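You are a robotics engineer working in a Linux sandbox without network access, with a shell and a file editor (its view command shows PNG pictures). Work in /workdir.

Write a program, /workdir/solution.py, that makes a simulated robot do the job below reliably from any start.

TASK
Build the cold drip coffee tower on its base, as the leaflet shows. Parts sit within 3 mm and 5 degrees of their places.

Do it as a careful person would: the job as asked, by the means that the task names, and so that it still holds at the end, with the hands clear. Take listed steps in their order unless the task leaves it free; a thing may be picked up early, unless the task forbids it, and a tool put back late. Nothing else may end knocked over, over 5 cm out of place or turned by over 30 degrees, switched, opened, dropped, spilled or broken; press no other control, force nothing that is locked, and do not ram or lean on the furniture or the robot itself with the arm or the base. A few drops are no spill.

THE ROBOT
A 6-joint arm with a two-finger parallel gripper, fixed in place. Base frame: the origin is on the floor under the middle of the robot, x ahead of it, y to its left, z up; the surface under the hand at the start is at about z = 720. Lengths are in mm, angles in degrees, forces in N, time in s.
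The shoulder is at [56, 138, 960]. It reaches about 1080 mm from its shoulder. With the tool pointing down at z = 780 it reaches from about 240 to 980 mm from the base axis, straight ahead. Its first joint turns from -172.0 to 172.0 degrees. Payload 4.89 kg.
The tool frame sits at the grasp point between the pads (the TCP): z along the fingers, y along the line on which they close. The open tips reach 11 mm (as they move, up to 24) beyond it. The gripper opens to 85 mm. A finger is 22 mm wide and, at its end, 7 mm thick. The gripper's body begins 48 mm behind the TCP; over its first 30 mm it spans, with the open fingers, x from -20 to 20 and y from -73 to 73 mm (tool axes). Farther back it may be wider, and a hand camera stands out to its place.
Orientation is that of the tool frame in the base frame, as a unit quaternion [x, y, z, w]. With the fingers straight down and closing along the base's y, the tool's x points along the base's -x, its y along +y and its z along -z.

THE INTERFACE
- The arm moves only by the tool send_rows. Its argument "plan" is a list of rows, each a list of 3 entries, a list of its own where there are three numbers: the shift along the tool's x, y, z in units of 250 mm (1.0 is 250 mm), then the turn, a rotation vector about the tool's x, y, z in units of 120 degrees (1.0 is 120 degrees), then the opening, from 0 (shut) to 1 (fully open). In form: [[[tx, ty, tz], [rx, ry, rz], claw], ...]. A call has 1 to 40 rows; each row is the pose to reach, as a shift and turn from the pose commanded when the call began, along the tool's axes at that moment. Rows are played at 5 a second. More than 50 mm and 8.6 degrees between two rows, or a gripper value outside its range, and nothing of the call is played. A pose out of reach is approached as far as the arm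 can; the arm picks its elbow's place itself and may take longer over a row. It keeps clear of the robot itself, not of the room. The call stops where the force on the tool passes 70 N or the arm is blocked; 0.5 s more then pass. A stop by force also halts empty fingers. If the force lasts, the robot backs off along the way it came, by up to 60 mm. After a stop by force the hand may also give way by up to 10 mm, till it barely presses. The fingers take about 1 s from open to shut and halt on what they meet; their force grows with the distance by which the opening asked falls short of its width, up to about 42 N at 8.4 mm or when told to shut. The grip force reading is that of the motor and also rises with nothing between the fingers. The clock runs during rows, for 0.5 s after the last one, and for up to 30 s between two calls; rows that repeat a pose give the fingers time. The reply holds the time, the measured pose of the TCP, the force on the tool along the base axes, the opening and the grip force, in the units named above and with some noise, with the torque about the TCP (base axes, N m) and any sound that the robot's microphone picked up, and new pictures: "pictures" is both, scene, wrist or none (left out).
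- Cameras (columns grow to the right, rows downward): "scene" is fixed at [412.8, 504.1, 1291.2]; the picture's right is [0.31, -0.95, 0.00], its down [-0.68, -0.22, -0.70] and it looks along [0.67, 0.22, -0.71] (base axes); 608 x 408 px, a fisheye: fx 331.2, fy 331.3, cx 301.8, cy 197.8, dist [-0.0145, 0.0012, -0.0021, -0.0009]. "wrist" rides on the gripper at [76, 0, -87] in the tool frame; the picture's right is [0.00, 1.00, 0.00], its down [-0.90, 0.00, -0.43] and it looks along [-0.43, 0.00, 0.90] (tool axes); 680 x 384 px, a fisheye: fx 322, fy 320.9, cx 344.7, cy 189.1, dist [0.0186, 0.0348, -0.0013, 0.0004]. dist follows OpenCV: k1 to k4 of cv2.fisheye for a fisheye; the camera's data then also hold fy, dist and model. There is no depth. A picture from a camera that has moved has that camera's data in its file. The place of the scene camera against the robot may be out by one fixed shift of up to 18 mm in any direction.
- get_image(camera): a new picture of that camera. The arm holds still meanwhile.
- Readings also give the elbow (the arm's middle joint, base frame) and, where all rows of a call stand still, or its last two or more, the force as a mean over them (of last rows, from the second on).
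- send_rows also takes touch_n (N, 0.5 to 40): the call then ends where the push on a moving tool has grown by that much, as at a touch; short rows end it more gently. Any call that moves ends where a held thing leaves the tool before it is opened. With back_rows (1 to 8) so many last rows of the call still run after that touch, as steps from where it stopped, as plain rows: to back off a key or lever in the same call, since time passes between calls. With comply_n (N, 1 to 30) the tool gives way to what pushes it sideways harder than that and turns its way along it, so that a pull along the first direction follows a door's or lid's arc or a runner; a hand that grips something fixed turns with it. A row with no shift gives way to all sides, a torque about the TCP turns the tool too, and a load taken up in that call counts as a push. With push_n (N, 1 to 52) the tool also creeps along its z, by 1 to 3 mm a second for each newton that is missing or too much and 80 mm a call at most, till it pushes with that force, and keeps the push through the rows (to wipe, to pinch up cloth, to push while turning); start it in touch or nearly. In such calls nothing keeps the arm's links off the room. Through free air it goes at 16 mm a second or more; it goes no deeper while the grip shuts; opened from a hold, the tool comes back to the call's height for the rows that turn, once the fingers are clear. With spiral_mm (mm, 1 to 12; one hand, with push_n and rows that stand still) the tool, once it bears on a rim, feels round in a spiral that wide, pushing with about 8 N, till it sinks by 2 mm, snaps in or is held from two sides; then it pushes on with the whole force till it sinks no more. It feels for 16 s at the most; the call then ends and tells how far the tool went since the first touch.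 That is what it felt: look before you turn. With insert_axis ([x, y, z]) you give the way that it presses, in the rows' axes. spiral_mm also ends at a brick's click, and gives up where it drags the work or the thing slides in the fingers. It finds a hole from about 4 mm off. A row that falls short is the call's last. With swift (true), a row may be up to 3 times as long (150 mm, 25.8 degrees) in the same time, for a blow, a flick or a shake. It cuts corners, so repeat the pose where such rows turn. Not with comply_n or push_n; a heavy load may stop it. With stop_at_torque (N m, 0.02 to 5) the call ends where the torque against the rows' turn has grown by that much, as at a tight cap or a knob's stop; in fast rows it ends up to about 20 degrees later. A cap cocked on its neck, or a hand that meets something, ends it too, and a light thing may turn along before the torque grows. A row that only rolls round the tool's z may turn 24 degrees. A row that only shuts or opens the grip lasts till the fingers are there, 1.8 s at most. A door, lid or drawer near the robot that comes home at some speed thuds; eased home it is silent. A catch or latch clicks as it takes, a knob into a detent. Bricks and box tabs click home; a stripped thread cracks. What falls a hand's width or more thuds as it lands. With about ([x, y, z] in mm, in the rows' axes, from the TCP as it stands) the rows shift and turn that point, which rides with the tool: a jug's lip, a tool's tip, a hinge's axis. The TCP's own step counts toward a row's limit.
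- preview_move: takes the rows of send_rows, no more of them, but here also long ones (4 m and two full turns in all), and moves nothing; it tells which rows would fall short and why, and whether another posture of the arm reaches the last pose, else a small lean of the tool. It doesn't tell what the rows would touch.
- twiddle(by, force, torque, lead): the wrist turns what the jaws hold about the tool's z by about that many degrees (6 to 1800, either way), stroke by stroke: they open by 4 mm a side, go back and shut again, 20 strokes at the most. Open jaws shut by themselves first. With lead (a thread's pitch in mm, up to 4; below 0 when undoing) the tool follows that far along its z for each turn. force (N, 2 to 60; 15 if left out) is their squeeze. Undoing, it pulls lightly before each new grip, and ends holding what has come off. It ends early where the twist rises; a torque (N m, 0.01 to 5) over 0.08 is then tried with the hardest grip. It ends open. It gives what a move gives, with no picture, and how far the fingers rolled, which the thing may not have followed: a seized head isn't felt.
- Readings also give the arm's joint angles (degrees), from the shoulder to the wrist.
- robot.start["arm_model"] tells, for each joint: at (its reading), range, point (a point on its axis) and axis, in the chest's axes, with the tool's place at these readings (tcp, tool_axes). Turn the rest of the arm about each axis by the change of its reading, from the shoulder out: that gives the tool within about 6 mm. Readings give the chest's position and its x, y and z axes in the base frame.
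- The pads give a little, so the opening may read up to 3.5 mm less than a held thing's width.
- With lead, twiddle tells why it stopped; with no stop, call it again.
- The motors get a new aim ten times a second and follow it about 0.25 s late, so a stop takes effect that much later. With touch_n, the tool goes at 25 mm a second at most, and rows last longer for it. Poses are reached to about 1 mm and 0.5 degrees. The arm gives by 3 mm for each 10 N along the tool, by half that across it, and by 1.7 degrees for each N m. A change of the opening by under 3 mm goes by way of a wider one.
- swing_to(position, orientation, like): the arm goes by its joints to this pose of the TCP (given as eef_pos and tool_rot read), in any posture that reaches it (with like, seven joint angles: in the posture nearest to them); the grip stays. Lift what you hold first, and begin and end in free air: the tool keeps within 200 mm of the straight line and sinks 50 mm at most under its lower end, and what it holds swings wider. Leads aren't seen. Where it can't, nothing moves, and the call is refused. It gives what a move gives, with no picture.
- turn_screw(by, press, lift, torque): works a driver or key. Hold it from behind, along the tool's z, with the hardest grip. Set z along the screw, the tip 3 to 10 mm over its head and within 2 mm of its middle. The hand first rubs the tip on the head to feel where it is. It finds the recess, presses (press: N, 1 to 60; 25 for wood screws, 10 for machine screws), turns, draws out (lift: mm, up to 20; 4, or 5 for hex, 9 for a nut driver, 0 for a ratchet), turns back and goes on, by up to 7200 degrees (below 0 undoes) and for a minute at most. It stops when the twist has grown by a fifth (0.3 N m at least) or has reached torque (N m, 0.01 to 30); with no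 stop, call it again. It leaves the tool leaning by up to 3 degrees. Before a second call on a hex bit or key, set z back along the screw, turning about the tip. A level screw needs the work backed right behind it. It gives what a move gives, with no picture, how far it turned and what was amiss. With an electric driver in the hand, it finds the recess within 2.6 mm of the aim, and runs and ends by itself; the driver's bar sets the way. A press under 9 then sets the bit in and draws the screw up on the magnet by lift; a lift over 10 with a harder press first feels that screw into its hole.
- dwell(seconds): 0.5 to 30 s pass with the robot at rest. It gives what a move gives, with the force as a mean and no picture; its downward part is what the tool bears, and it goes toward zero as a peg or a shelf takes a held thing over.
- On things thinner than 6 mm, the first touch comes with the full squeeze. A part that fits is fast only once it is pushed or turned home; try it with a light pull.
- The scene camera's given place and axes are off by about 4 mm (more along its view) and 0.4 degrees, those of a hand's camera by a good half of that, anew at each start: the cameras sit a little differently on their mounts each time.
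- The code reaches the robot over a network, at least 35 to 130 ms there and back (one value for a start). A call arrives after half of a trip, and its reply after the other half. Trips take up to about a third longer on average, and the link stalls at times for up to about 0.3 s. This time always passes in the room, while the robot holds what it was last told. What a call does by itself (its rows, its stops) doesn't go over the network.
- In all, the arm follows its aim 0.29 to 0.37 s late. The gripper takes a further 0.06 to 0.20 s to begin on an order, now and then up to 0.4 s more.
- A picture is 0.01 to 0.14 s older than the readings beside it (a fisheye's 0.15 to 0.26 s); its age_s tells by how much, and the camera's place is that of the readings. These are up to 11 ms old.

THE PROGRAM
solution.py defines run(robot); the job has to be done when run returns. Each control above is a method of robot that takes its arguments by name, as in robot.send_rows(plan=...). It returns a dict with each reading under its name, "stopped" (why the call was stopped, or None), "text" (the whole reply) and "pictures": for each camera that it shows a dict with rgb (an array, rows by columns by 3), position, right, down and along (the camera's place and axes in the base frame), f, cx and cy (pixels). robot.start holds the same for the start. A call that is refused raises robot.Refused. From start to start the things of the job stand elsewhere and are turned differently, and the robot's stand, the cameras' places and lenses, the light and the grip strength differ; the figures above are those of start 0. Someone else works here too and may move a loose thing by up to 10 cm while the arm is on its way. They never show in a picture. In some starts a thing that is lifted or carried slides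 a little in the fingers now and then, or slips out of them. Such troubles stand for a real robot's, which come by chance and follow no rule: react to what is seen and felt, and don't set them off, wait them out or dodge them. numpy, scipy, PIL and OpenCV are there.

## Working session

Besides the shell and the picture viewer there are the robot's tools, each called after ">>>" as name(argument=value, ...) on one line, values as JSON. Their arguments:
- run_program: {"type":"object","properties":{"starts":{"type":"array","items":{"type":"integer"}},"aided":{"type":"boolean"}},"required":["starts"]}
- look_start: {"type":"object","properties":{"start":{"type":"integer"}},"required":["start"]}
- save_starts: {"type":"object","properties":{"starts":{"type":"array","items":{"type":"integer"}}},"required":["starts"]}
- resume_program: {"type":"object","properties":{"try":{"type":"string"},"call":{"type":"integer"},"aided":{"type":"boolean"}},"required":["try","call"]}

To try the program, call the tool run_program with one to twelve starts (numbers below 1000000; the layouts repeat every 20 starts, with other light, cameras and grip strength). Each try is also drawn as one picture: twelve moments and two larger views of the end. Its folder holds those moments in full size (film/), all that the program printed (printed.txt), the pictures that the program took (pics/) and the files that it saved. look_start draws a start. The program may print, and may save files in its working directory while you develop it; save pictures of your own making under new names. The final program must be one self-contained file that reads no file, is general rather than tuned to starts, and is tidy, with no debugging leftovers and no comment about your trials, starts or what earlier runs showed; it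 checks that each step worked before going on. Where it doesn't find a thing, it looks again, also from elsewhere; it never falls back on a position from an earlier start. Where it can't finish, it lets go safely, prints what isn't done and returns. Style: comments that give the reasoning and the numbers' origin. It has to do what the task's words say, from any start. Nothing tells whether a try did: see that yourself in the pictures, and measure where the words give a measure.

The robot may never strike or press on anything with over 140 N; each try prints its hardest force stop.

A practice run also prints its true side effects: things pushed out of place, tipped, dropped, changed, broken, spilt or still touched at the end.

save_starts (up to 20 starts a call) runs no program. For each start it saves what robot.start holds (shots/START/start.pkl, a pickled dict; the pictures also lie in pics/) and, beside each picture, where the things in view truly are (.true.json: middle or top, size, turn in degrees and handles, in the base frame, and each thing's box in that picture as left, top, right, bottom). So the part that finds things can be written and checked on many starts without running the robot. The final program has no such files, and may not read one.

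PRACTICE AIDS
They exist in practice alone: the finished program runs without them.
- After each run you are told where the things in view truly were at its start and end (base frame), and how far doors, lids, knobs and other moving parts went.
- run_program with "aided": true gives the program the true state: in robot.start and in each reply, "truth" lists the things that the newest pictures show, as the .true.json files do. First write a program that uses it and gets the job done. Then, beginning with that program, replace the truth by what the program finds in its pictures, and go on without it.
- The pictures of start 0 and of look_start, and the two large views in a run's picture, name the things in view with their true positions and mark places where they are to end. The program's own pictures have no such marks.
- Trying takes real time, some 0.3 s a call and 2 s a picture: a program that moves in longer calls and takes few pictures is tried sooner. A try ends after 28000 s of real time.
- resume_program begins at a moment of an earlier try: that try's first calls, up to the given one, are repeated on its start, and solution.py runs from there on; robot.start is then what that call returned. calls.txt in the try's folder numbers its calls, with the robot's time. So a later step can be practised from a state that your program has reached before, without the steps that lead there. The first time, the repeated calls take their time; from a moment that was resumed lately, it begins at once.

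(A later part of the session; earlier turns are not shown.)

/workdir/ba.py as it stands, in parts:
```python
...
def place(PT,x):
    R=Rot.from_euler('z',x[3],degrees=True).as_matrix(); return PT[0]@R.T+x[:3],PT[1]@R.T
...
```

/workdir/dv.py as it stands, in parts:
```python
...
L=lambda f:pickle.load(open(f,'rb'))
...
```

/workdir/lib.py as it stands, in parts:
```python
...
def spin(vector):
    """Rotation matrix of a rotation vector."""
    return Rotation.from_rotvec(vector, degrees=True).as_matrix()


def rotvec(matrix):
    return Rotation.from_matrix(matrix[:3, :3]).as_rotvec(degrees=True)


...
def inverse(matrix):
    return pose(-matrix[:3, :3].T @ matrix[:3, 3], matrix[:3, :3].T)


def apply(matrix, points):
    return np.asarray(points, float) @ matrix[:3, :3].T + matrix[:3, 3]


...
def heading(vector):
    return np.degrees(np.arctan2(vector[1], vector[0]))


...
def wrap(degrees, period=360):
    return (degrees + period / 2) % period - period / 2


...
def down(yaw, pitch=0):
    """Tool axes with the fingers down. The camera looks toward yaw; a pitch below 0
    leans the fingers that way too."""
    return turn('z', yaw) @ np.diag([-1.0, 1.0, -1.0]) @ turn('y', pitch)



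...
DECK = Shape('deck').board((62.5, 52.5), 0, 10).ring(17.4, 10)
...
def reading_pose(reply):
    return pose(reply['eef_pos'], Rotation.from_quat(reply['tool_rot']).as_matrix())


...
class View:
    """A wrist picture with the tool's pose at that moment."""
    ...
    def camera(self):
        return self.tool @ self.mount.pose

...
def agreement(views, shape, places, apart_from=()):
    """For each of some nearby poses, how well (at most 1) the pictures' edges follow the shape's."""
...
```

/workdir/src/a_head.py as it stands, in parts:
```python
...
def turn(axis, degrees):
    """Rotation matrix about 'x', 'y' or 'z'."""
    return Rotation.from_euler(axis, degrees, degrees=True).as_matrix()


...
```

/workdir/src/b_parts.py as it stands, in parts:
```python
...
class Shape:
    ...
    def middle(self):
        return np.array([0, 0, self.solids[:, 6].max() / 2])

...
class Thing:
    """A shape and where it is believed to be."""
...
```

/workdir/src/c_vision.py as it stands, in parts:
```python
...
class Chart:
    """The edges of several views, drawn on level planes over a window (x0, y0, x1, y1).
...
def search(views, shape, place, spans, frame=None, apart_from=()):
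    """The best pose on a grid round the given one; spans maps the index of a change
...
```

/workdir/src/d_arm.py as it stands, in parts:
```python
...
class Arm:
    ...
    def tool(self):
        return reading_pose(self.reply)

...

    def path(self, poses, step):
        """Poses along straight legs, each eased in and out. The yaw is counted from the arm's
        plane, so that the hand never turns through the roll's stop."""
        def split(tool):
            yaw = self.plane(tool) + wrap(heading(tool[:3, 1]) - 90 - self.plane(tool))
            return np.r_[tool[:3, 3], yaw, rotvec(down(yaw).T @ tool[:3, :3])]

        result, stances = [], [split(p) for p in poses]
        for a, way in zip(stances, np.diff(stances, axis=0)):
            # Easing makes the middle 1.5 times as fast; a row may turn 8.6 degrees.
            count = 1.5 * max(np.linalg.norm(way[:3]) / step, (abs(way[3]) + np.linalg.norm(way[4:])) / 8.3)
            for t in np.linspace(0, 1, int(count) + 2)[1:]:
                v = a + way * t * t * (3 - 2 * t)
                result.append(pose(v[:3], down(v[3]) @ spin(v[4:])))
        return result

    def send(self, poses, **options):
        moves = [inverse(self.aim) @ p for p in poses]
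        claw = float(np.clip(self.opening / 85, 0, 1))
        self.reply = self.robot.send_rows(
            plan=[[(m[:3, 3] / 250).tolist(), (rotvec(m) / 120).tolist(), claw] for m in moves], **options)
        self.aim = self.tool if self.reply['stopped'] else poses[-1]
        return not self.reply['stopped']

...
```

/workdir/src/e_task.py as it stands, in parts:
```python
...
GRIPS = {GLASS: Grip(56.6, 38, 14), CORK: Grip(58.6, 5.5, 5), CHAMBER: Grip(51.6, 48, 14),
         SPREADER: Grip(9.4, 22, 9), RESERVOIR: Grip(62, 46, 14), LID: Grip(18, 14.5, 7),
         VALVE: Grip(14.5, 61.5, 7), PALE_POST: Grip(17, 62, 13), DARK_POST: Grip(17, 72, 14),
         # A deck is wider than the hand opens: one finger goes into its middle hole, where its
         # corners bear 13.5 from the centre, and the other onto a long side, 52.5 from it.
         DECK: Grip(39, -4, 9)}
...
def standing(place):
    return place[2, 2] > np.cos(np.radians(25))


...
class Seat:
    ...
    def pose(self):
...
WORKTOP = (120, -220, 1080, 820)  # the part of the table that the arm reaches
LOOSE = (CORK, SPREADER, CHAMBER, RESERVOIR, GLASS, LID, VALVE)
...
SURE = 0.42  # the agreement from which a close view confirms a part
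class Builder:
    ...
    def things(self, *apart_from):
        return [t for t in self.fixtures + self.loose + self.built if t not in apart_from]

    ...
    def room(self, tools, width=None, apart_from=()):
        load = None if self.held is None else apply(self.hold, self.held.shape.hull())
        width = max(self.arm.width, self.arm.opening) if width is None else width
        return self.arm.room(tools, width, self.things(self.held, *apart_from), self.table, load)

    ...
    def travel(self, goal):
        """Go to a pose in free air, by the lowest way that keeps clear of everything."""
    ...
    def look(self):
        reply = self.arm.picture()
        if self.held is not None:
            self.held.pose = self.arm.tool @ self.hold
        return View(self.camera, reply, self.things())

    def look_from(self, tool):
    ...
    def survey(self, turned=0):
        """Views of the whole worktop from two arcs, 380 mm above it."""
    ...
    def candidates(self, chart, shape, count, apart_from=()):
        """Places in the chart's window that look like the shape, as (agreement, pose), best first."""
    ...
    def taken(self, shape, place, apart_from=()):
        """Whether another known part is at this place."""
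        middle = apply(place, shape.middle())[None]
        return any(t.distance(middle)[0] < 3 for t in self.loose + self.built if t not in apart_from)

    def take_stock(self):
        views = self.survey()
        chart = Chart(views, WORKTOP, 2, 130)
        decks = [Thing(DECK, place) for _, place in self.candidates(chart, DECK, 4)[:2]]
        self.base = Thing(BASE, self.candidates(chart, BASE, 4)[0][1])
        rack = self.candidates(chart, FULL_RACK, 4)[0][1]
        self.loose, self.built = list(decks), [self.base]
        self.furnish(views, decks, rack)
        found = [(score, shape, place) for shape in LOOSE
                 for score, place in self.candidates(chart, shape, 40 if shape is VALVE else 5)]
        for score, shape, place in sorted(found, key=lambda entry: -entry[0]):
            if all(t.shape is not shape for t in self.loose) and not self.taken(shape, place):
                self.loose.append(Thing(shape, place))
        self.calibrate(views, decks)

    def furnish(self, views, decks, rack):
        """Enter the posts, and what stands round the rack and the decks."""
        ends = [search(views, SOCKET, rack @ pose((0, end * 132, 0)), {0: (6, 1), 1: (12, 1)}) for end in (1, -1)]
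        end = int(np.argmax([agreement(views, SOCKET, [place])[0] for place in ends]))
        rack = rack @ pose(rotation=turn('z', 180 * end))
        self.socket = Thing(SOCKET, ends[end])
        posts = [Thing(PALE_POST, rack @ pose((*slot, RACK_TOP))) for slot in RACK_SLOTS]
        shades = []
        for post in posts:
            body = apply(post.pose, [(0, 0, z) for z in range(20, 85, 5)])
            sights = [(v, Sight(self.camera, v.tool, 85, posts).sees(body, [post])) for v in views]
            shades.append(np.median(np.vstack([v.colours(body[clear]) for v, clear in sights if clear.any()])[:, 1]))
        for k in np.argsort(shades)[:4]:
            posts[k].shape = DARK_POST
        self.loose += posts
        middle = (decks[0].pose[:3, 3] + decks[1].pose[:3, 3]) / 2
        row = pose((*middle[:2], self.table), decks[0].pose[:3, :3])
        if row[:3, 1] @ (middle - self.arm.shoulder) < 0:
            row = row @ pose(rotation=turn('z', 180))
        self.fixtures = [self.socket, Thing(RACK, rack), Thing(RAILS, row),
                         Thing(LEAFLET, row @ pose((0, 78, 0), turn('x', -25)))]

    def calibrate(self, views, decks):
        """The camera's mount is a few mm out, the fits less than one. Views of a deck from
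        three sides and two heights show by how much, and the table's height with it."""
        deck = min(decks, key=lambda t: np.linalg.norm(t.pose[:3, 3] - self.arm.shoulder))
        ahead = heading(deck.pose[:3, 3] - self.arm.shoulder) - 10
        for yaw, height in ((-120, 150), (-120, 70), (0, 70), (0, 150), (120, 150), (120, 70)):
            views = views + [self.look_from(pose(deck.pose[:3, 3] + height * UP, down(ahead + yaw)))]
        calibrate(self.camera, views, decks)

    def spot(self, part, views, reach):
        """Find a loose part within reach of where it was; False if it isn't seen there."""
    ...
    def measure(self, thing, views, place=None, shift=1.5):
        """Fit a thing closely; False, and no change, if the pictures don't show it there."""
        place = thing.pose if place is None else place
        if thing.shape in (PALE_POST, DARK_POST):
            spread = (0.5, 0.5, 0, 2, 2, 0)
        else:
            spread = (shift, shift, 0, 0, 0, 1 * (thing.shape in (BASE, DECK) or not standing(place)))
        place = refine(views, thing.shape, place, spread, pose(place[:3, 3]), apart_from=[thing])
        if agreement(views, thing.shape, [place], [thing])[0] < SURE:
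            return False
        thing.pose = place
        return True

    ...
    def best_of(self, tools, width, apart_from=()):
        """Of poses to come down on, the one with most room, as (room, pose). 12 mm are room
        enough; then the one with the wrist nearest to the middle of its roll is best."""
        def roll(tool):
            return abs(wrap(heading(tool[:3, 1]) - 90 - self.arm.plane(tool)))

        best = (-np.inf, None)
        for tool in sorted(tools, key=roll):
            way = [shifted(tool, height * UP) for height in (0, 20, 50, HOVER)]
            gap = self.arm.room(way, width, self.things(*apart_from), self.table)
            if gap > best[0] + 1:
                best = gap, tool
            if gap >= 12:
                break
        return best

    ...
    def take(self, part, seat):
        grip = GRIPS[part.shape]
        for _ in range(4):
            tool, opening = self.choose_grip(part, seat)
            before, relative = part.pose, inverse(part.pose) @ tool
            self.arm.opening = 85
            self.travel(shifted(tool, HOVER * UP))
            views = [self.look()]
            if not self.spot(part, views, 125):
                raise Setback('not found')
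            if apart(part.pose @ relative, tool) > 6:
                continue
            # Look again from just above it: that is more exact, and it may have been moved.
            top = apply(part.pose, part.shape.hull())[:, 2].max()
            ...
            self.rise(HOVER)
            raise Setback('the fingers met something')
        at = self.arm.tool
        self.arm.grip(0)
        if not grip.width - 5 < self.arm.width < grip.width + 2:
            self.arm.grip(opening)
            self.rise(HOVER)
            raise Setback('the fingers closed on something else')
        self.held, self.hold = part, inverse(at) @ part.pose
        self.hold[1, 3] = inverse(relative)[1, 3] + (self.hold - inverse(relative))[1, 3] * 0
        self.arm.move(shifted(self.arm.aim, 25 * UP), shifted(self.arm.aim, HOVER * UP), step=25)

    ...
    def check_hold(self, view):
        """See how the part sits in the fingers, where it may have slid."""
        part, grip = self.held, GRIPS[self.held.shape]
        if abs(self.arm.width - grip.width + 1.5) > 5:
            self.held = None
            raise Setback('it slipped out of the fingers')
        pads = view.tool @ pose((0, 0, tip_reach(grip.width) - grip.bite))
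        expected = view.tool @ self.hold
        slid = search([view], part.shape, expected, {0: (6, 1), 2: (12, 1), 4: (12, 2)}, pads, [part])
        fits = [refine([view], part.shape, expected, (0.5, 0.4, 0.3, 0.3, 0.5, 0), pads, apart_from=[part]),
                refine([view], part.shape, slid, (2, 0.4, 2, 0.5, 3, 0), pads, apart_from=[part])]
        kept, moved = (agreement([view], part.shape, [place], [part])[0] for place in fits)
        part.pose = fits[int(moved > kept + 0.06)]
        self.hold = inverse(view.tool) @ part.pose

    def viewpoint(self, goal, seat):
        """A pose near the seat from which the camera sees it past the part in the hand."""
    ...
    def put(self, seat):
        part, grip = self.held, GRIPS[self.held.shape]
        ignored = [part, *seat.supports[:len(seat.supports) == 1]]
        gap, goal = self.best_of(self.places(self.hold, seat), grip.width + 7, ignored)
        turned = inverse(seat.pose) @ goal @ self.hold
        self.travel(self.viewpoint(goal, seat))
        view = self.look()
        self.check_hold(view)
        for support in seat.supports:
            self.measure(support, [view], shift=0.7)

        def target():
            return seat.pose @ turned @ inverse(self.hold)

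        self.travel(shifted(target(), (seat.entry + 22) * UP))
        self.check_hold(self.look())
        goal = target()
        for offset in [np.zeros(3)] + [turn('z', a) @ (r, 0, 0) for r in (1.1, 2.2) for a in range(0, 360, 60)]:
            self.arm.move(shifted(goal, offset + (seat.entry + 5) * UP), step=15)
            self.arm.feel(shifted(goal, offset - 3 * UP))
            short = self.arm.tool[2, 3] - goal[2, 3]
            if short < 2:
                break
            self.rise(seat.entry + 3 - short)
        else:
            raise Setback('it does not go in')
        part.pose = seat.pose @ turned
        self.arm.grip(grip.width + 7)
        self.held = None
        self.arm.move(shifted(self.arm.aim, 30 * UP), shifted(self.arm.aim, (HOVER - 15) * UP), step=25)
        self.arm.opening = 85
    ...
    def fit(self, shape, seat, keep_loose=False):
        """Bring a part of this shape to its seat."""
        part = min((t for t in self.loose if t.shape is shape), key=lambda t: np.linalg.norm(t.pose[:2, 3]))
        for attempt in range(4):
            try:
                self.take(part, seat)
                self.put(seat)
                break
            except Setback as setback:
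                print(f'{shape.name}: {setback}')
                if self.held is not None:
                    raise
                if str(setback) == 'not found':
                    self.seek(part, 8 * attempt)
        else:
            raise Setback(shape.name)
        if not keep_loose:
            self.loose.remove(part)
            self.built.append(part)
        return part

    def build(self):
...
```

```bash
cd /workdir && python3 - <<'E'
s=open('src/e_task.py').read()
s=s.replace('''        self.held, self.hold = part, inverse(at) @ part.pose
        self.hold[1, 3] = inverse(relative)[1, 3] + (self.hold - inverse(relative))[1, 3] * 0
''','''        # The pads centre the part between them, and a deck's hole centres it on the finger too.
        miss = (inverse(at) @ tool)[:3, 3] * (part.shape is not DECK, 0, 1)
        self.held, self.hold = part, pose(miss) @ inverse(relative)
        note('grip', self.arm.width, self.arm.reply['grip_force'], 'miss', (inverse(at) @ tool)[:3, 3], 'F', self.arm.reply['contact_force'])  # DEV
''')
s=s.replace('''            before, relative = part.pose, inverse(part.pose) @ tool
''','''            relative = inverse(part.pose) @ tool
            note('take', part.shape.name, part.pose[:3, 3], 'yaw,pitch', ypr(tool), 'open', opening)  # DEV
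''')
s=s.replace('''        if agreement(views, thing.shape, [place], [thing])[0] < SURE:
''','''        note_fit(self, views, thing, place)  # DEV
        if agreement(views, thing.shape, [place], [thing])[0] < SURE:
''')
s=s.replace('''        part.pose = fits[int(moved > kept + 0.06)]
''','''        note('hold', kept, delta(expected, fits[0], pads), moved, delta(expected, fits[1], pads), 'w', self.arm.width, true_of(self, part, fits[0]))  # DEV
        keep(view, part, fits[int(moved > kept + 0.06)], 'hold')  # DEV
        part.pose = fits[int(moved > kept + 0.06)]
''')
s=s.replace('''            if short < 2:
''','''            note('down', offset[:2], 'short', short, 'off', (self.arm.tool[:3, 3] - goal[:3, 3] - offset)[:2], 'F', self.arm.reply['contact_force'], bool(self.arm.reply['stopped']))  # DEV
            if short < 2:
''')
s=s.replace('''        self.travel(self.viewpoint(goal, seat))
''','''        note('put', gap, ypr(goal))  # DEV
        self.travel(self.viewpoint(goal, seat))
''')
s=s.replace('''        calibrate(self.camera, views, decks)
''','''        calibrate(self.camera, views, decks)
        note('calib', self.camera.error, [d.pose[2, 3] for d in decks])  # DEV
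''')
s=s.replace('''        self.calibrate(views, decks)
''','''        note('stock', [(t.shape.name, t.pose[:2, 3].round().tolist()) for t in self.things()])  # DEV
        self.calibrate(views, decks)
''')
s=s.replace('''                print(f'{shape.name}: {setback}')
''','''                print(f'{shape.name}: {setback}')
                note('SETBACK', shape.name, setback)  # DEV
''')
s=s.replace('''        return View(self.camera, reply, self.things())
''','''        view = View(self.camera, reply, self.things())
        save_view(self, view, reply)  # DEV
        return view
''')
open('src/e_task.py','w').write(s)
E
cat > src/z_dev.py <<'E'


# ---- development only
import pickle, time, traceback
np.set_printoptions(suppress=True, precision=1, linewidth=250)
STATE = {'n': 0, 'calls': 0, 'robot': None, 't': 0, 'truth': []}
def fmt(a):
    if isinstance(a, (float, np.floating)): return f'{a:.2f}'
    return str(a)
def note(*a):
    with open('log.txt', 'a') as f: f.write(f"[{STATE['calls']} v{STATE['n']}] " + ' '.join(map(fmt, a)) + '\n')
def ypr(tool):
    yaw = heading(tool[:3, 1]) - 90
    return np.array([wrap(yaw), rotvec(down(yaw).T @ tool[:3, :3])[1]])
def delta(a, b, frame):
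    m = inverse(frame) @ b @ inverse(a) @ frame
    return np.r_[m[:3, 3], rotvec(m)]
def true_of(self, thing, place):
    key = {'base': 'tower base', 'deck': 'holed deck', 'reservoir': 'water reservoir'}.get(thing.shape.name, thing.shape.name)
    c = apply(place, thing.shape.middle())
    T = [t for t in STATE['truth'] if t['name'] == key]
    if not T: return ''
    t = min(T, key=lambda t: np.linalg.norm(c - t['centre']))
    return f"ERR {c - t['centre']} tilt {t['tilt']}"
def keep(view, thing, place, tag):
    with open('fits.pkl', 'ab') as f: pickle.dump((view.n, thing.shape.name, place, tag), f)
def note_fit(self, views, thing, place):
    note(' fit', thing.shape.name, len(views), agreement(views, thing.shape, [place], [thing])[0], 'moved', place[:3, 3] - thing.pose[:3, 3], 'tilt', rotvec(place)[:2] if standing(place) and thing.shape.name.endswith('post') else '', true_of(self, thing, place))
    keep(views[-1], thing, place, 'fit')
def save_view(self, view, reply):
    STATE['n'] += 1; view.n = STATE['n']
    if reply.get('truth') is not None: STATE['truth'] = reply['truth']
    r = dict(reply); p = dict(r['pictures']['wrist']); p['rgb'] = cv2.imencode('.png', p['rgb'])[1]; r['pictures'] = {'wrist': p}
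    r['error'] = self.camera.error; r['things'] = [(t.shape.name, t.pose) for t in self.things()]; r['call'] = STATE['calls']
    r['held'] = None if self.held is None else (self.held.shape.name, self.hold)
    pickle.dump(r, open(f"v{STATE['n']:03d}.pkl", 'wb'))
class Spy:
    def __init__(s, robot): s.r = robot; s.start = robot.start; s.Refused = robot.Refused
    def send_rows(s, **k):
        r = s.r.send_rows(**k); STATE['calls'] += 1
        if r['stopped'] and 'as much as was asked' not in r['stopped']: note('STOP', r['stopped'])
        if 'sound' in r['text'] or 'heard' in r['text'] or 'thud' in r['text'] or 'click' in r['text']: note('SOUND', [l for l in r['text'].split('\n') if 'sound' in l or 'heard' in l or 'thud' in l or 'click' in l])
        with open('moves.pkl', 'ab') as f: pickle.dump((k, {a: b for a, b in r.items() if a not in ('pictures', 'truth')}), f)
        return r
    def __getattr__(s, n): return getattr(s.r, n)
real_run = run
def run(robot):
    t0 = time.process_time()
    try: real_run(Spy(robot))
    except Exception:
        note(traceback.format_exc()); print(traceback.format_exc()[-700:])
    note('END cpu', time.process_time() - t0)
E
cat > build.sh <<'E'
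#!/bin/sh
# dev: with logging; final: DEV lines stripped
cd /workdir
cat src/[a-y]_*.py | grep -v '# DEV$' > lib.py
if [ "$1" = final ]; then cp lib.py solution.py; else cat src/[a-z]_*.py > solution.py; fi
python3 -m py_compile solution.py
E
chmod +x build.sh; ./build.sh
cat > fake.py <<'E'
# smoke test of planning code with saved survey pictures
from lib import *
from dv import *
import lib
d=sys.argv[1]
rs=[L(f'{d}/s{i}.pkl') for i in range(6)]
st=L(f'shots/{int(d[-2:])%20}/start.pkl')
class R:
    start=st
    def __init__(s): s.p=reading_pose(st); s.n=0; s.w=85
    def send_rows(s,plan,**k):
        prev=np.eye(4); assert len(plan)<=40
        for t,r,c in plan:
            m=pose(np.array(t)*250,spin(np.array(r)*120)); dd=inverse(prev)@m; prev=m
            assert np.linalg.norm(dd[:3,3])<50 and np.linalg.norm(rotvec(dd))<8.6,(dd,)
        s.p=s.p@m; s.n+=len(plan)+2.5; s.w=c*85 if c>0 else s.gw
        return dict(stopped=None,eef_pos=s.p[:3,3],tool_rot=Rotation.from_matrix(s.p[:3,:3]).as_quat(),width=s.w)
r=R(); b=Builder(r)
b.survey=lambda turned=0:[View(b.camera,x) for x in rs]
b.look=lambda:None
b.calibrate=lambda v,d:None
t0=time.time(); b.take_stock(); print([(t.shape.name,t.pose[:2,3].round().tolist()) for t in b.things()],time.time()-t0)
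b.spot=lambda *a,**k:True; b.measure=lambda *a,**k:True; b.check_hold=lambda v:None; b.take_stock=lambda:None
cg=b.choose_grip
def c(part,seat):
    t0=time.time(); o=cg(part,seat); r.gw=GRIPS[part.shape].width-1.5; yaw=heading(o[0][:3,1])-90
    print(part.shape.name,round(wrap(yaw)),round(rotvec(down(yaw).T@o[0][:3,:3])[1]),o[1],round(b.best_of([o[0]],o[1],[part])[0],1),f'{time.time()-t0:.1f}s t={r.n/5:.0f}',flush=True); return o
b.choose_grip=c
t0=time.time(); b.build(); print(time.time()-t0)
E
python3 fake.py runs/006_start20
```

```text
[('valve socket', [598.0, 652.0]), ('rack', [493.0, 576.0]), ('rails', [732.0, 473.0]), ('leaflet', [786.0, 529.0]), ('deck', [787.0, 420.0]), ('deck', [677.0, 526.0]), ('pale post', [415.0, 548.0]), ('dark post', [447.0, 507.0]), ('dark post', [456.0, 580.0]), ('pale post', [488.0, 539.0]), ('pale post', [497.0, 612.0]), ('dark post', [529.0, 571.0]), ('dark post', [539.0, 644.0]), ('pale post', [570.0, 603.0]), ('cork ring', [732.0, 254.0]), ('lid', [476.0, 244.0]), ('reservoir', [652.0, 154.0]), ('coffee chamber', [423.0, 336.0]), ('drip spreader', [562.0, 489.0]), ('catch glass', [196.0, 705.0]), ('valve', [392.0, 446.0]), ('base', [628.0, 370.0])] 18.48398447036743
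catch glass 75 0 72.6 83.2 0.0s t=12
cork ring 15 0 74.6 33.3 0.0s t=39
pale post 83 0 33 14.9 0.0s t=56
pale post 83 0 33 14.9 0.1s t=79
pale post 83 0 33 14.9 0.0s t=101
pale post 83 0 33 14.9 0.1s t=124
deck -44 0 55 12.7 0.0s t=146
coffee chamber 30 0 67.6 53.6 0.0s t=166
drip spreader 0 0 25.4 13.5 0.0s t=186
dark post 38 0 33 35.2 0.0s t=205
dark post 38 0 33 35.2 0.0s t=224
dark post 38 0 33 35.2 0.0s t=247
dark post 38 0 33 57.1 0.0s t=268
deck 136 -8 55 9.7 0.1s t=287
reservoir 0 0 78 62.3 0.0s t=316
valve -31 -40 30.5 22.9 0.0s t=336
valve 45 0 30.5 33.8 0.0s t=365
valve: no free way
valve 45 0 30.5 33.8 0.0s t=365
valve: no free way
valve 45 0 30.5 33.8 0.0s t=365
valve: no free way
valve 45 0 30.5 33.8 0.0s t=365
valve: no free wayTraceback (most recent call last):
  File "/workdir/fake.py", line 29, in <module>
    t0=time.time(); b.build(); print(time.time()-t0)
                    ~~~~~~~^^
  File "/workdir/lib.py", line 1090, in build
    self.fit(VALVE, Seat([reservoir], (0, 0, 17 - 24), 81))
    ~~~~~~~~^^^^^^^^^^^^^^^^^^^^^^^^^^^^^^^^^^^^^^^^^^^^^^^
  File "/workdir/lib.py", line 1068, in fit
    raise Setback(shape.name)
lib.Setback: valve
```

```bash
cd /workdir && wc -l src/*; python3 - <<'E'
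s=open('src/e_task.py').read()
a=s.index("    def take_stock(self):"); b=s.index("    def furnish(")
s=s[:a]+'''    def take_stock(self):
        views = self.survey()
        self.find_kit(Chart(views, WORKTOP, 2, 130))
        self.calibrate(views)
        chart = Chart(views, WORKTOP, 2, 130)
        self.find_kit(chart)
        found = [(score, shape, place) for shape in LOOSE
                 for score, place in self.candidates(chart, shape, 40 if shape is VALVE else 5)]
        for score, shape, place in sorted(found, key=lambda entry: -entry[0]):
            if all(t.shape is not shape for t in self.loose) and not self.taken(shape, place):
                self.loose.append(Thing(shape, place))
                note('found', shape.name, score, place[:2, 3], true_of(self, self.loose[-1], place))  # DEV

    def find_kit(self, chart):
        """Enter the base, the decks and the posts, with what holds them and the leaflet behind."""
        views = chart.views
        decks = [Thing(DECK, place) for _, place in self.candidates(chart, DECK, 4)[:2]]
        self.base = Thing(BASE, self.candidates(chart, BASE, 4)[0][1])
        rack = self.candidates(chart, FULL_RACK, 4)[0][1]
        self.loose, self.built = list(decks), [self.base]
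'''+s[s.index("        ends = [search(views, SOCKET"):]
s=s.replace("    def calibrate(self, views, decks):","    def calibrate(self, views):").replace('''        deck = min(decks, key''','''        decks = [t for t in self.loose if t.shape is DECK]
        deck = min(decks, key''')
open('src/e_task.py','w').write(s)
f=open('fake.py').read().replace("lambda v,d:None","lambda v:None").replace("t0=time.time(); b.build()","""tv=b.travel
def t(goal):
    try: tv(goal)
    except Setback:
        P=b.arm.path([b.arm.aim,goal],40); print(b.arm.aim,goal,[round(b.room([p]),0) for p in P]); sys.exit()
b.travel=t
t0=time.time(); b.build()""")
open('fake.py','w').write(f)
E
./build.sh; python3 fake.py runs/006_start20 | tail -12
```

```text
   78 src/a_head.py
  138 src/b_parts.py
  305 src/c_vision.py
  141 src/d_arm.py
  445 src/e_task.py
   52 src/z_dev.py
 1159 total
dark post 38 0 33 57.1 0.0s t=268
deck 136 -8 55 9.7 0.1s t=287
reservoir 0 0 78 62.3 0.0s t=316
valve -31 -40 30.5 22.9 0.0s t=336
valve 45 0 30.5 33.8 0.0s t=365
[[  0.42  -0.71   0.57 583.98]
 [ -0.42  -0.71  -0.57 666.32]
 [  0.8   -0.    -0.6  891.48]
 [  0.     0.     0.     1.  ]] [[ -0.71  -0.71   0.   598.05]
 [ -0.71   0.71  -0.   652.25]
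 [  0.     0.    -1.   919.58]
 [  0.     0.     0.     1.  ]] [np.float64(66.0), np.float64(66.0), np.float64(65.0), -inf, -inf, -inf, -inf, -inf, -inf, -inf, -inf, -inf, -inf, -inf, -inf, -inf, -inf, -inf, np.float64(96.0), np.float64(99.0), np.float64(102.0), np.float64(104.0), np.float64(106.0), np.float64(108.0), np.float64(109.0), np.float64(109.0)]
```

```bash
cd /workdir && python3 - <<'E'
s=open('src/d_arm.py').read()
a=s.index("    def path(self"); b=s.index("    def send(self")
s=s[:a]+'''    def stance(self, tool):
        """A pose as position, heading of the arm's plane and the wrist's three turns from
        straight down; the last of these is the roll."""
        plane = self.plane(tool)
        wrist = Rotation.from_matrix(turn('z', -plane) @ tool[:3, :3] @ down(0))
        return np.r_[tool[:3, 3], plane, wrist.as_euler('YXZ', degrees=True)]

    def path(self, poses, step):
        """Poses along straight legs, each eased in and out. The wrist's joints turn evenly,
        so the hand never goes through the roll's stop."""
        def axes(stances):
            return (Rotation.from_euler('z', stances[:, 3:4], degrees=True)
                    * Rotation.from_euler('YXZ', stances[:, 4:], degrees=True) * Rotation.from_matrix(down(0)))

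        result, stances = [], [self.stance(p) for p in poses]
        for a, b in zip(stances, stances[1:]):
            tenths = axes(np.linspace(a, b, 11))
            turned = 10 * np.degrees((tenths[:-1].inv() * tenths[1:]).magnitude().max())
            # Easing makes the middle 1.5 times as fast; a row may turn 8.6 degrees.
            t = np.linspace(0, 1, int(1.5 * max(np.linalg.norm((b - a)[:3]) / step, turned / 8.3)) + 2)[1:]
            leg = a + np.outer(t * t * (3 - 2 * t), b - a)
            result += map(pose, leg[:, :3], axes(leg).as_matrix())
        return result

'''+s[b:]
open('src/d_arm.py','w').write(s)
s=open('src/e_task.py').read()
s=s.replace('''        def roll(tool):
            return abs(wrap(heading(tool[:3, 1]) - 90 - self.arm.plane(tool)))

''','').replace("sorted(tools, key=roll)","sorted(tools, key=lambda t: abs(self.arm.stance(t)[6]))")
open('src/e_task.py','w').write(s)
E
./build.sh; python3 fake.py runs/006_start20 | tail -7
```

```text
dark post 38 0 33 57.1 0.0s t=268
deck 136 -8 55 9.7 0.1s t=287
reservoir 0 0 78 62.3 0.0s t=315
valve -31 -40 30.5 22.9 0.0s t=334
valve 45 0 30.5 33.8 0.0s t=360
lid 15 0 34 56.5 0.0s t=384
8.388345956802368
```

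>>> run_program(starts=[41,42,44,48], aided=true)

```text
start 41: the program ran to its end; ended at 405 s after 265 calls; force stops 0; side effects: tower pale3 is still touched; picture: runs/010_start41/film.png
truly, at the start (base frame, mm): tower base middle [541.0, 278.0, 737.0], turned -42.0 degrees; pale post middle [275.0, 303.0, 786.0], turned -50.0 degrees; pale post middle [348.0, 296.0, 786.0], turned -50.0 degrees; pale post middle [355.0, 369.0, 786.0], turned -50.0 degrees; pale post middle [429.0, 362.0, 786.0], turned -50.0 degrees; holed deck middle [617.0, 416.0, 737.0], turned -45.0 degrees; dark post middle [308.0, 263.0, 786.0], turned -50.0 degrees; dark post middle [315.0, 336.0, 786.0], turned -50.0 degrees; dark post middle [388.0, 329.0, 786.0], turned -50.0 degrees; dark post middle [395.0, 402.0, 786.0], turned -50.0 degrees; holed deck middle [727.0, 305.0, 737.0], turned -45.0 degrees; catch glass middle [552.0, 91.0, 753.0], turned 47.0 degrees; cork ring middle [658.0, 45.0, 727.0], turned 125.0 degrees; coffee chamber middle [489.0, 141.0, 758.0], turned 24.0 degrees; drip spreader middle [294.0, 412.0, 740.0], turned 144.0 degrees; water reservoir middle [623.0, 178.0, 757.0], turned 128.0 degrees
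truly, at the end (base frame, mm): tower base middle [541.0, 278.0, 737.0], turned -42.0 degrees; pale post middle [477.0, 282.0, 797.0], turned -30.0 degrees; pale post middle [552.0, 215.0, 797.0], turned -30.0 degrees; pale post middle [605.0, 274.0, 797.0], turned -30.0 degrees; pale post middle [535.0, 340.0, 811.0], turned 16.0 degrees; holed deck middle [617.0, 416.0, 737.0], turned -45.0 degrees; dark post middle [308.0, 263.0, 786.0], turned -50.0 degrees; dark post middle [315.0, 336.0, 786.0], turned -50.0 degrees; dark post middle [388.0, 329.0, 786.0], turned -50.0 degrees; dark post middle [395.0, 403.0, 786.0], turned -50.0 degrees; holed deck middle [727.0, 305.0, 737.0], turned -45.0 degrees; catch glass middle [543.0, 278.0, 767.0], turned 63.0 degrees; cork ring middle [542.0, 279.0, 801.0], turned 156.0 degrees; coffee chamber middle [489.0, 141.0, 758.0], turned 24.0 degrees; drip spreader middle [294.0, 412.0, 740.0], turned 144.0 degrees; water reservoir middle [623.0, 178.0, 757.0], turned 128.0 degrees
pale post: it does not go in
Traceback (most recent call last):
  File "solution.py", line 1164, in run
    try: real_run(Spy(robot))
         ~~~~~~~~^^^^^^^^^^^^
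  File "solution.py", line 1115, in run
    Builder(robot).build()
    ~~~~~~~~~~~~~~~~~~~~^^
  File "solution.py", line 1101, in build
    pale = [self.fit(PALE_POST, Seat([base], (*corner, BASE_TOP), 14)) for corner in CORNERS]
            ~~~~~~~~^^^^^^^^^^^^^^^^^^^^^^^^^^^^^^^^^^^^^^^^^^^^^^^^^^
  File "solution.py", line 1077, in fit
    self.put(seat)
    ~~~~~~~~^^^^^^
  File "solution.py", line 1062, in put
    raise Setback('it does not go in')
<run_path>.Setback: it does not go in

start 42: the program ran to its end; ended at 441 s after 273 calls; force stops 0; side effects: tower shelf0 is still touched; picture: runs/010_start42/film.png
truly, at the start (base frame, mm): tower base middle [532.0, 341.0, 737.0], turned -63.0 degrees; pale post middle [317.0, 450.0, 786.0], turned -46.0 degrees; pale post middle [390.0, 449.0, 786.0], turned -46.0 degrees; pale post middle [392.0, 523.0, 786.0], turned -46.0 degrees; pale post middle [465.0, 521.0, 786.0], turned -46.0 degrees; holed deck middle [617.0, 486.0, 737.0], turned -45.0 degrees; dark post middle [353.0, 413.0, 786.0], turned -46.0 degrees; dark post middle [354.0, 486.0, 786.0], turned -46.0 degrees; dark post middle [428.0, 485.0, 786.0], turned -46.0 degrees; dark post middle [429.0, 559.0, 786.0], turned -46.0 degrees; holed deck middle [727.0, 376.0, 737.0], turned -45.0 degrees; catch glass middle [392.0, 279.0, 753.0], turned -171.0 degrees; cork ring middle [469.0, 182.0, 727.0], turned -128.0 degrees; coffee chamber middle [296.0, 205.0, 758.0], turned -100.0 degrees; drip spreader middle [583.0, 202.0, 740.0], turned 136.0 degrees; water reservoir middle [768.0, 224.0, 757.0], turned 51.0 degrees
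truly, at the end (base frame, mm): tower base middle [532.0, 341.0, 737.0], turned -63.0 degrees; pale post middle [474.0, 368.0, 797.0], turned -119.0 degrees; pale post middle [390.0, 449.0, 786.0], turned -46.0 degrees; pale post middle [519.0, 279.0, 797.0], turned -91.0 degrees; pale post middle [590.0, 314.0, 797.0], turned -30.0 degrees; holed deck middle [533.0, 339.0, 861.0], turned -63.0 degrees; dark post middle [353.0, 413.0, 786.0], turned -46.0 degrees; dark post middle [354.0, 486.0, 786.0], turned -46.0 degrees; dark post middle [428.0, 485.0, 786.0], turned -46.0 degrees; dark post middle [546.0, 404.0, 797.0], turned -60.0 degrees; holed deck middle [727.0, 376.0, 737.0], turned -45.0 degrees; catch glass middle [534.0, 341.0, 767.0], turned -155.0 degrees; cork ring middle [534.0, 341.0, 801.0], turned -97.0 degrees; coffee chamber middle [296.0, 205.0, 758.0], turned -100.0 degrees; drip spreader middle [583.0, 202.0, 740.0], turned 136.0 degrees; water reservoir middle [768.0, 224.0, 757.0], turned 51.0 degrees
deck: it does not go in
Traceback (most recent call last):
  File "solution.py", line 1164, in run
    try: real_run(Spy(robot))
         ~~~~~~~~^^^^^^^^^^^^
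  File "solution.py", line 1115, in run
    Builder(robot).build()
    ~~~~~~~~~~~~~~~~~~~~^^
  File "solution.py", line 1102, in build
    deck = self.fit(DECK, Seat(pale, (0, 0, 88), 24))
  File "solution.py", line 1077, in fit
    self.put(seat)
    ~~~~~~~~^^^^^^
  File "solution.py", line 1062, in put
    raise Setback('it does not go in')
<run_path>.Setback: it does not go in

start 44: the program ran to its end; ended at 624 s after 349 calls; force stops 0; side effects: tower shelf1 is still touched; picture: runs/010_start44/film.png
truly, at the start (base frame, mm): tower base middle [558.0, 256.0, 737.0], turned -36.0 degrees; pale post middle [283.0, 430.0, 786.0], turned -42.0 degrees; pale post middle [356.0, 434.0, 786.0], turned -42.0 degrees; pale post middle [352.0, 508.0, 786.0], turned -42.0 degrees; pale post middle [425.0, 512.0, 786.0], turned -42.0 degrees; holed deck middle [571.0, 458.0, 737.0], turned -46.0 degrees; dark post middle [321.0, 395.0, 786.0], turned -42.0 degrees; dark post middle [317.0, 469.0, 786.0], turned -42.0 degrees; dark post middle [391.0, 473.0, 786.0], turned -42.0 degrees; dark post middle [387.0, 546.0, 786.0], turned -42.0 degrees; holed deck middle [679.0, 346.0, 737.0], turned -46.0 degrees; catch glass middle [421.0, 315.0, 753.0], turned -74.0 degrees; cork ring middle [663.0, 173.0, 727.0], turned -47.0 degrees; coffee chamber middle [587.0, 92.0, 758.0], turned -169.0 degrees; drip spreader middle [449.0, 420.0, 740.0], turned -42.0 degrees; water reservoir middle [772.0, 206.0, 757.0], turned 82.0 degrees
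truly, at the end (base frame, mm): tower base middle [559.0, 256.0, 737.0], turned -36.0 degrees; pale post middle [494.0, 253.0, 797.0], turned -30.0 degrees; pale post middle [575.0, 194.0, 797.0], turned -90.0 degrees; pale post middle [623.0, 258.0, 797.0], turned -48.0 degrees; pale post middle [542.0, 317.0, 797.0], turned -30.0 degrees; holed deck middle [559.0, 255.0, 834.0], turned -37.0 degrees; dark post middle [494.0, 253.0, 895.0], turned -61.0 degrees; dark post middle [575.0, 193.0, 895.0], turned -90.0 degrees; dark post middle [623.0, 258.0, 895.0], turned -75.0 degrees; dark post middle [541.0, 317.0, 895.0], turned -75.0 degrees; holed deck middle [560.0, 253.0, 958.0], turned 143.0 degrees; catch glass middle [559.0, 255.0, 767.0], turned -89.0 degrees; cork ring middle [560.0, 255.0, 801.0], turned -43.0 degrees; coffee chamber middle [560.0, 256.0, 863.0], turned -154.0 degrees; drip spreader middle [558.0, 256.0, 894.0], turned -42.0 degrees; water reservoir middle [772.0, 206.0, 757.0], turned 82.0 degrees
deck: it does not go in
Traceback (most recent call last):
  File "solution.py", line 1164, in run
    try: real_run(Spy(robot))
         ~~~~~~~~^^^^^^^^^^^^
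  File "solution.py", line 1115, in run
    Builder(robot).build()
    ~~~~~~~~~~~~~~~~~~~~^^
  File "solution.py", line 1106, in build
    deck = self.fit(DECK, Seat(dark, (0, 0, 100), 13))
  File "solution.py", line 1077, in fit
    self.put(seat)
    ~~~~~~~~^^^^^^
  File "solution.py", line 1062, in put
    raise Setback('it does not go in')
<run_path>.Setback: it does not go in

start 48: the program ran to its end; ended at 4 s after 4 calls; force stops 0; side effects: none; picture: runs/010_start48/film.png
truly, at the start (base frame, mm): tower base middle [420.0, 309.0, 737.0], turned -51.0 degrees; pale post middle [227.0, 390.0, 786.0], turned -29.0 degrees; pale post middle [298.0, 410.0, 786.0], turned -29.0 degrees; pale post middle [278.0, 481.0, 786.0], turned -29.0 degrees; pale post middle [349.0, 501.0, 786.0], turned -29.0 degrees; holed deck middle [511.0, 451.0, 737.0], turned -45.0 degrees; dark post middle [272.0, 365.0, 786.0], turned -29.0 degrees; dark post middle [252.0, 436.0, 786.0], turned -29.0 degrees; dark post middle [323.0, 455.0, 786.0], turned -29.0 degrees; dark post middle [303.0, 526.0, 786.0], turned -29.0 degrees; holed deck middle [621.0, 341.0, 737.0], turned -45.0 degrees; catch glass middle [530.0, 215.0, 753.0], turned 77.0 degrees; cork ring middle [651.0, 168.0, 727.0], turned -98.0 degrees; coffee chamber middle [319.0, 146.0, 758.0], turned 116.0 degrees; drip spreader middle [253.0, 263.0, 740.0], turned 147.0 degrees; water reservoir middle [490.0, 102.0, 757.0], turned -120.0 degrees
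truly, at the end (base frame, mm): tower base middle [420.0, 309.0, 737.0], turned -51.0 degrees; pale post middle [227.0, 390.0, 786.0], turned -29.0 degrees; pale post middle [298.0, 410.0, 786.0], turned -29.0 degrees; pale post middle [278.0, 481.0, 786.0], turned -29.0 degrees; pale post middle [349.0, 501.0, 786.0], turned -29.0 degrees; holed deck middle [511.0, 451.0, 737.0], turned -45.0 degrees; dark post middle [272.0, 365.0, 786.0], turned -29.0 degrees; dark post middle [252.0, 436.0, 786.0], turned -29.0 degrees; dark post middle [323.0, 455.0, 786.0], turned -29.0 degrees; dark post middle [303.0, 526.0, 786.0], turned -29.0 degrees; holed deck middle [621.0, 341.0, 737.0], turned -45.0 degrees; catch glass middle [530.0, 215.0, 753.0], turned 77.0 degrees; cork ring middle [651.0, 168.0, 727.0], turned -98.0 degrees; coffee chamber middle [319.0, 146.0, 758.0], turned 116.0 degrees; drip spreader middle [253.0, 263.0, 740.0], turned 147.0 degrees; water reservoir middle [490.0, 102.0, 757.0], turned -120.0 degrees
py", line 1094, in build
    self.take_stock()
    ~~~~~~~~~~~~~~~^^
  File "solution.py", line 841, in take_stock
    views = self.survey()
  File "solution.py", line 813, in survey
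    views.append(self.look_from(pose(eye - axes @ self.camera.mount[:3, 3], axes)))
                 ~~~~~~~~~~~~~~^^^^^^^^^^^^^^^^^^^^^^^^^^^^^^^^^^^^^^^^^^^^^^^^^^^
  File "solution.py", line 801, in look_from
    self.travel(next((t for t in options if self.room([t]) > 15), tool))
    ~~~~~~~~~~~^^^^^^^^^^^^^^^^^^^^^^^^^^^^^^^^^^^^^^^^^^^^^^^^^^^^^^^^^
  File "solution.py", line 785, in travel
    raise Setback(f"the arm fell short ({self.arm.reply['stopped']})")
<run_path>.Setback: the arm fell short (None)
```

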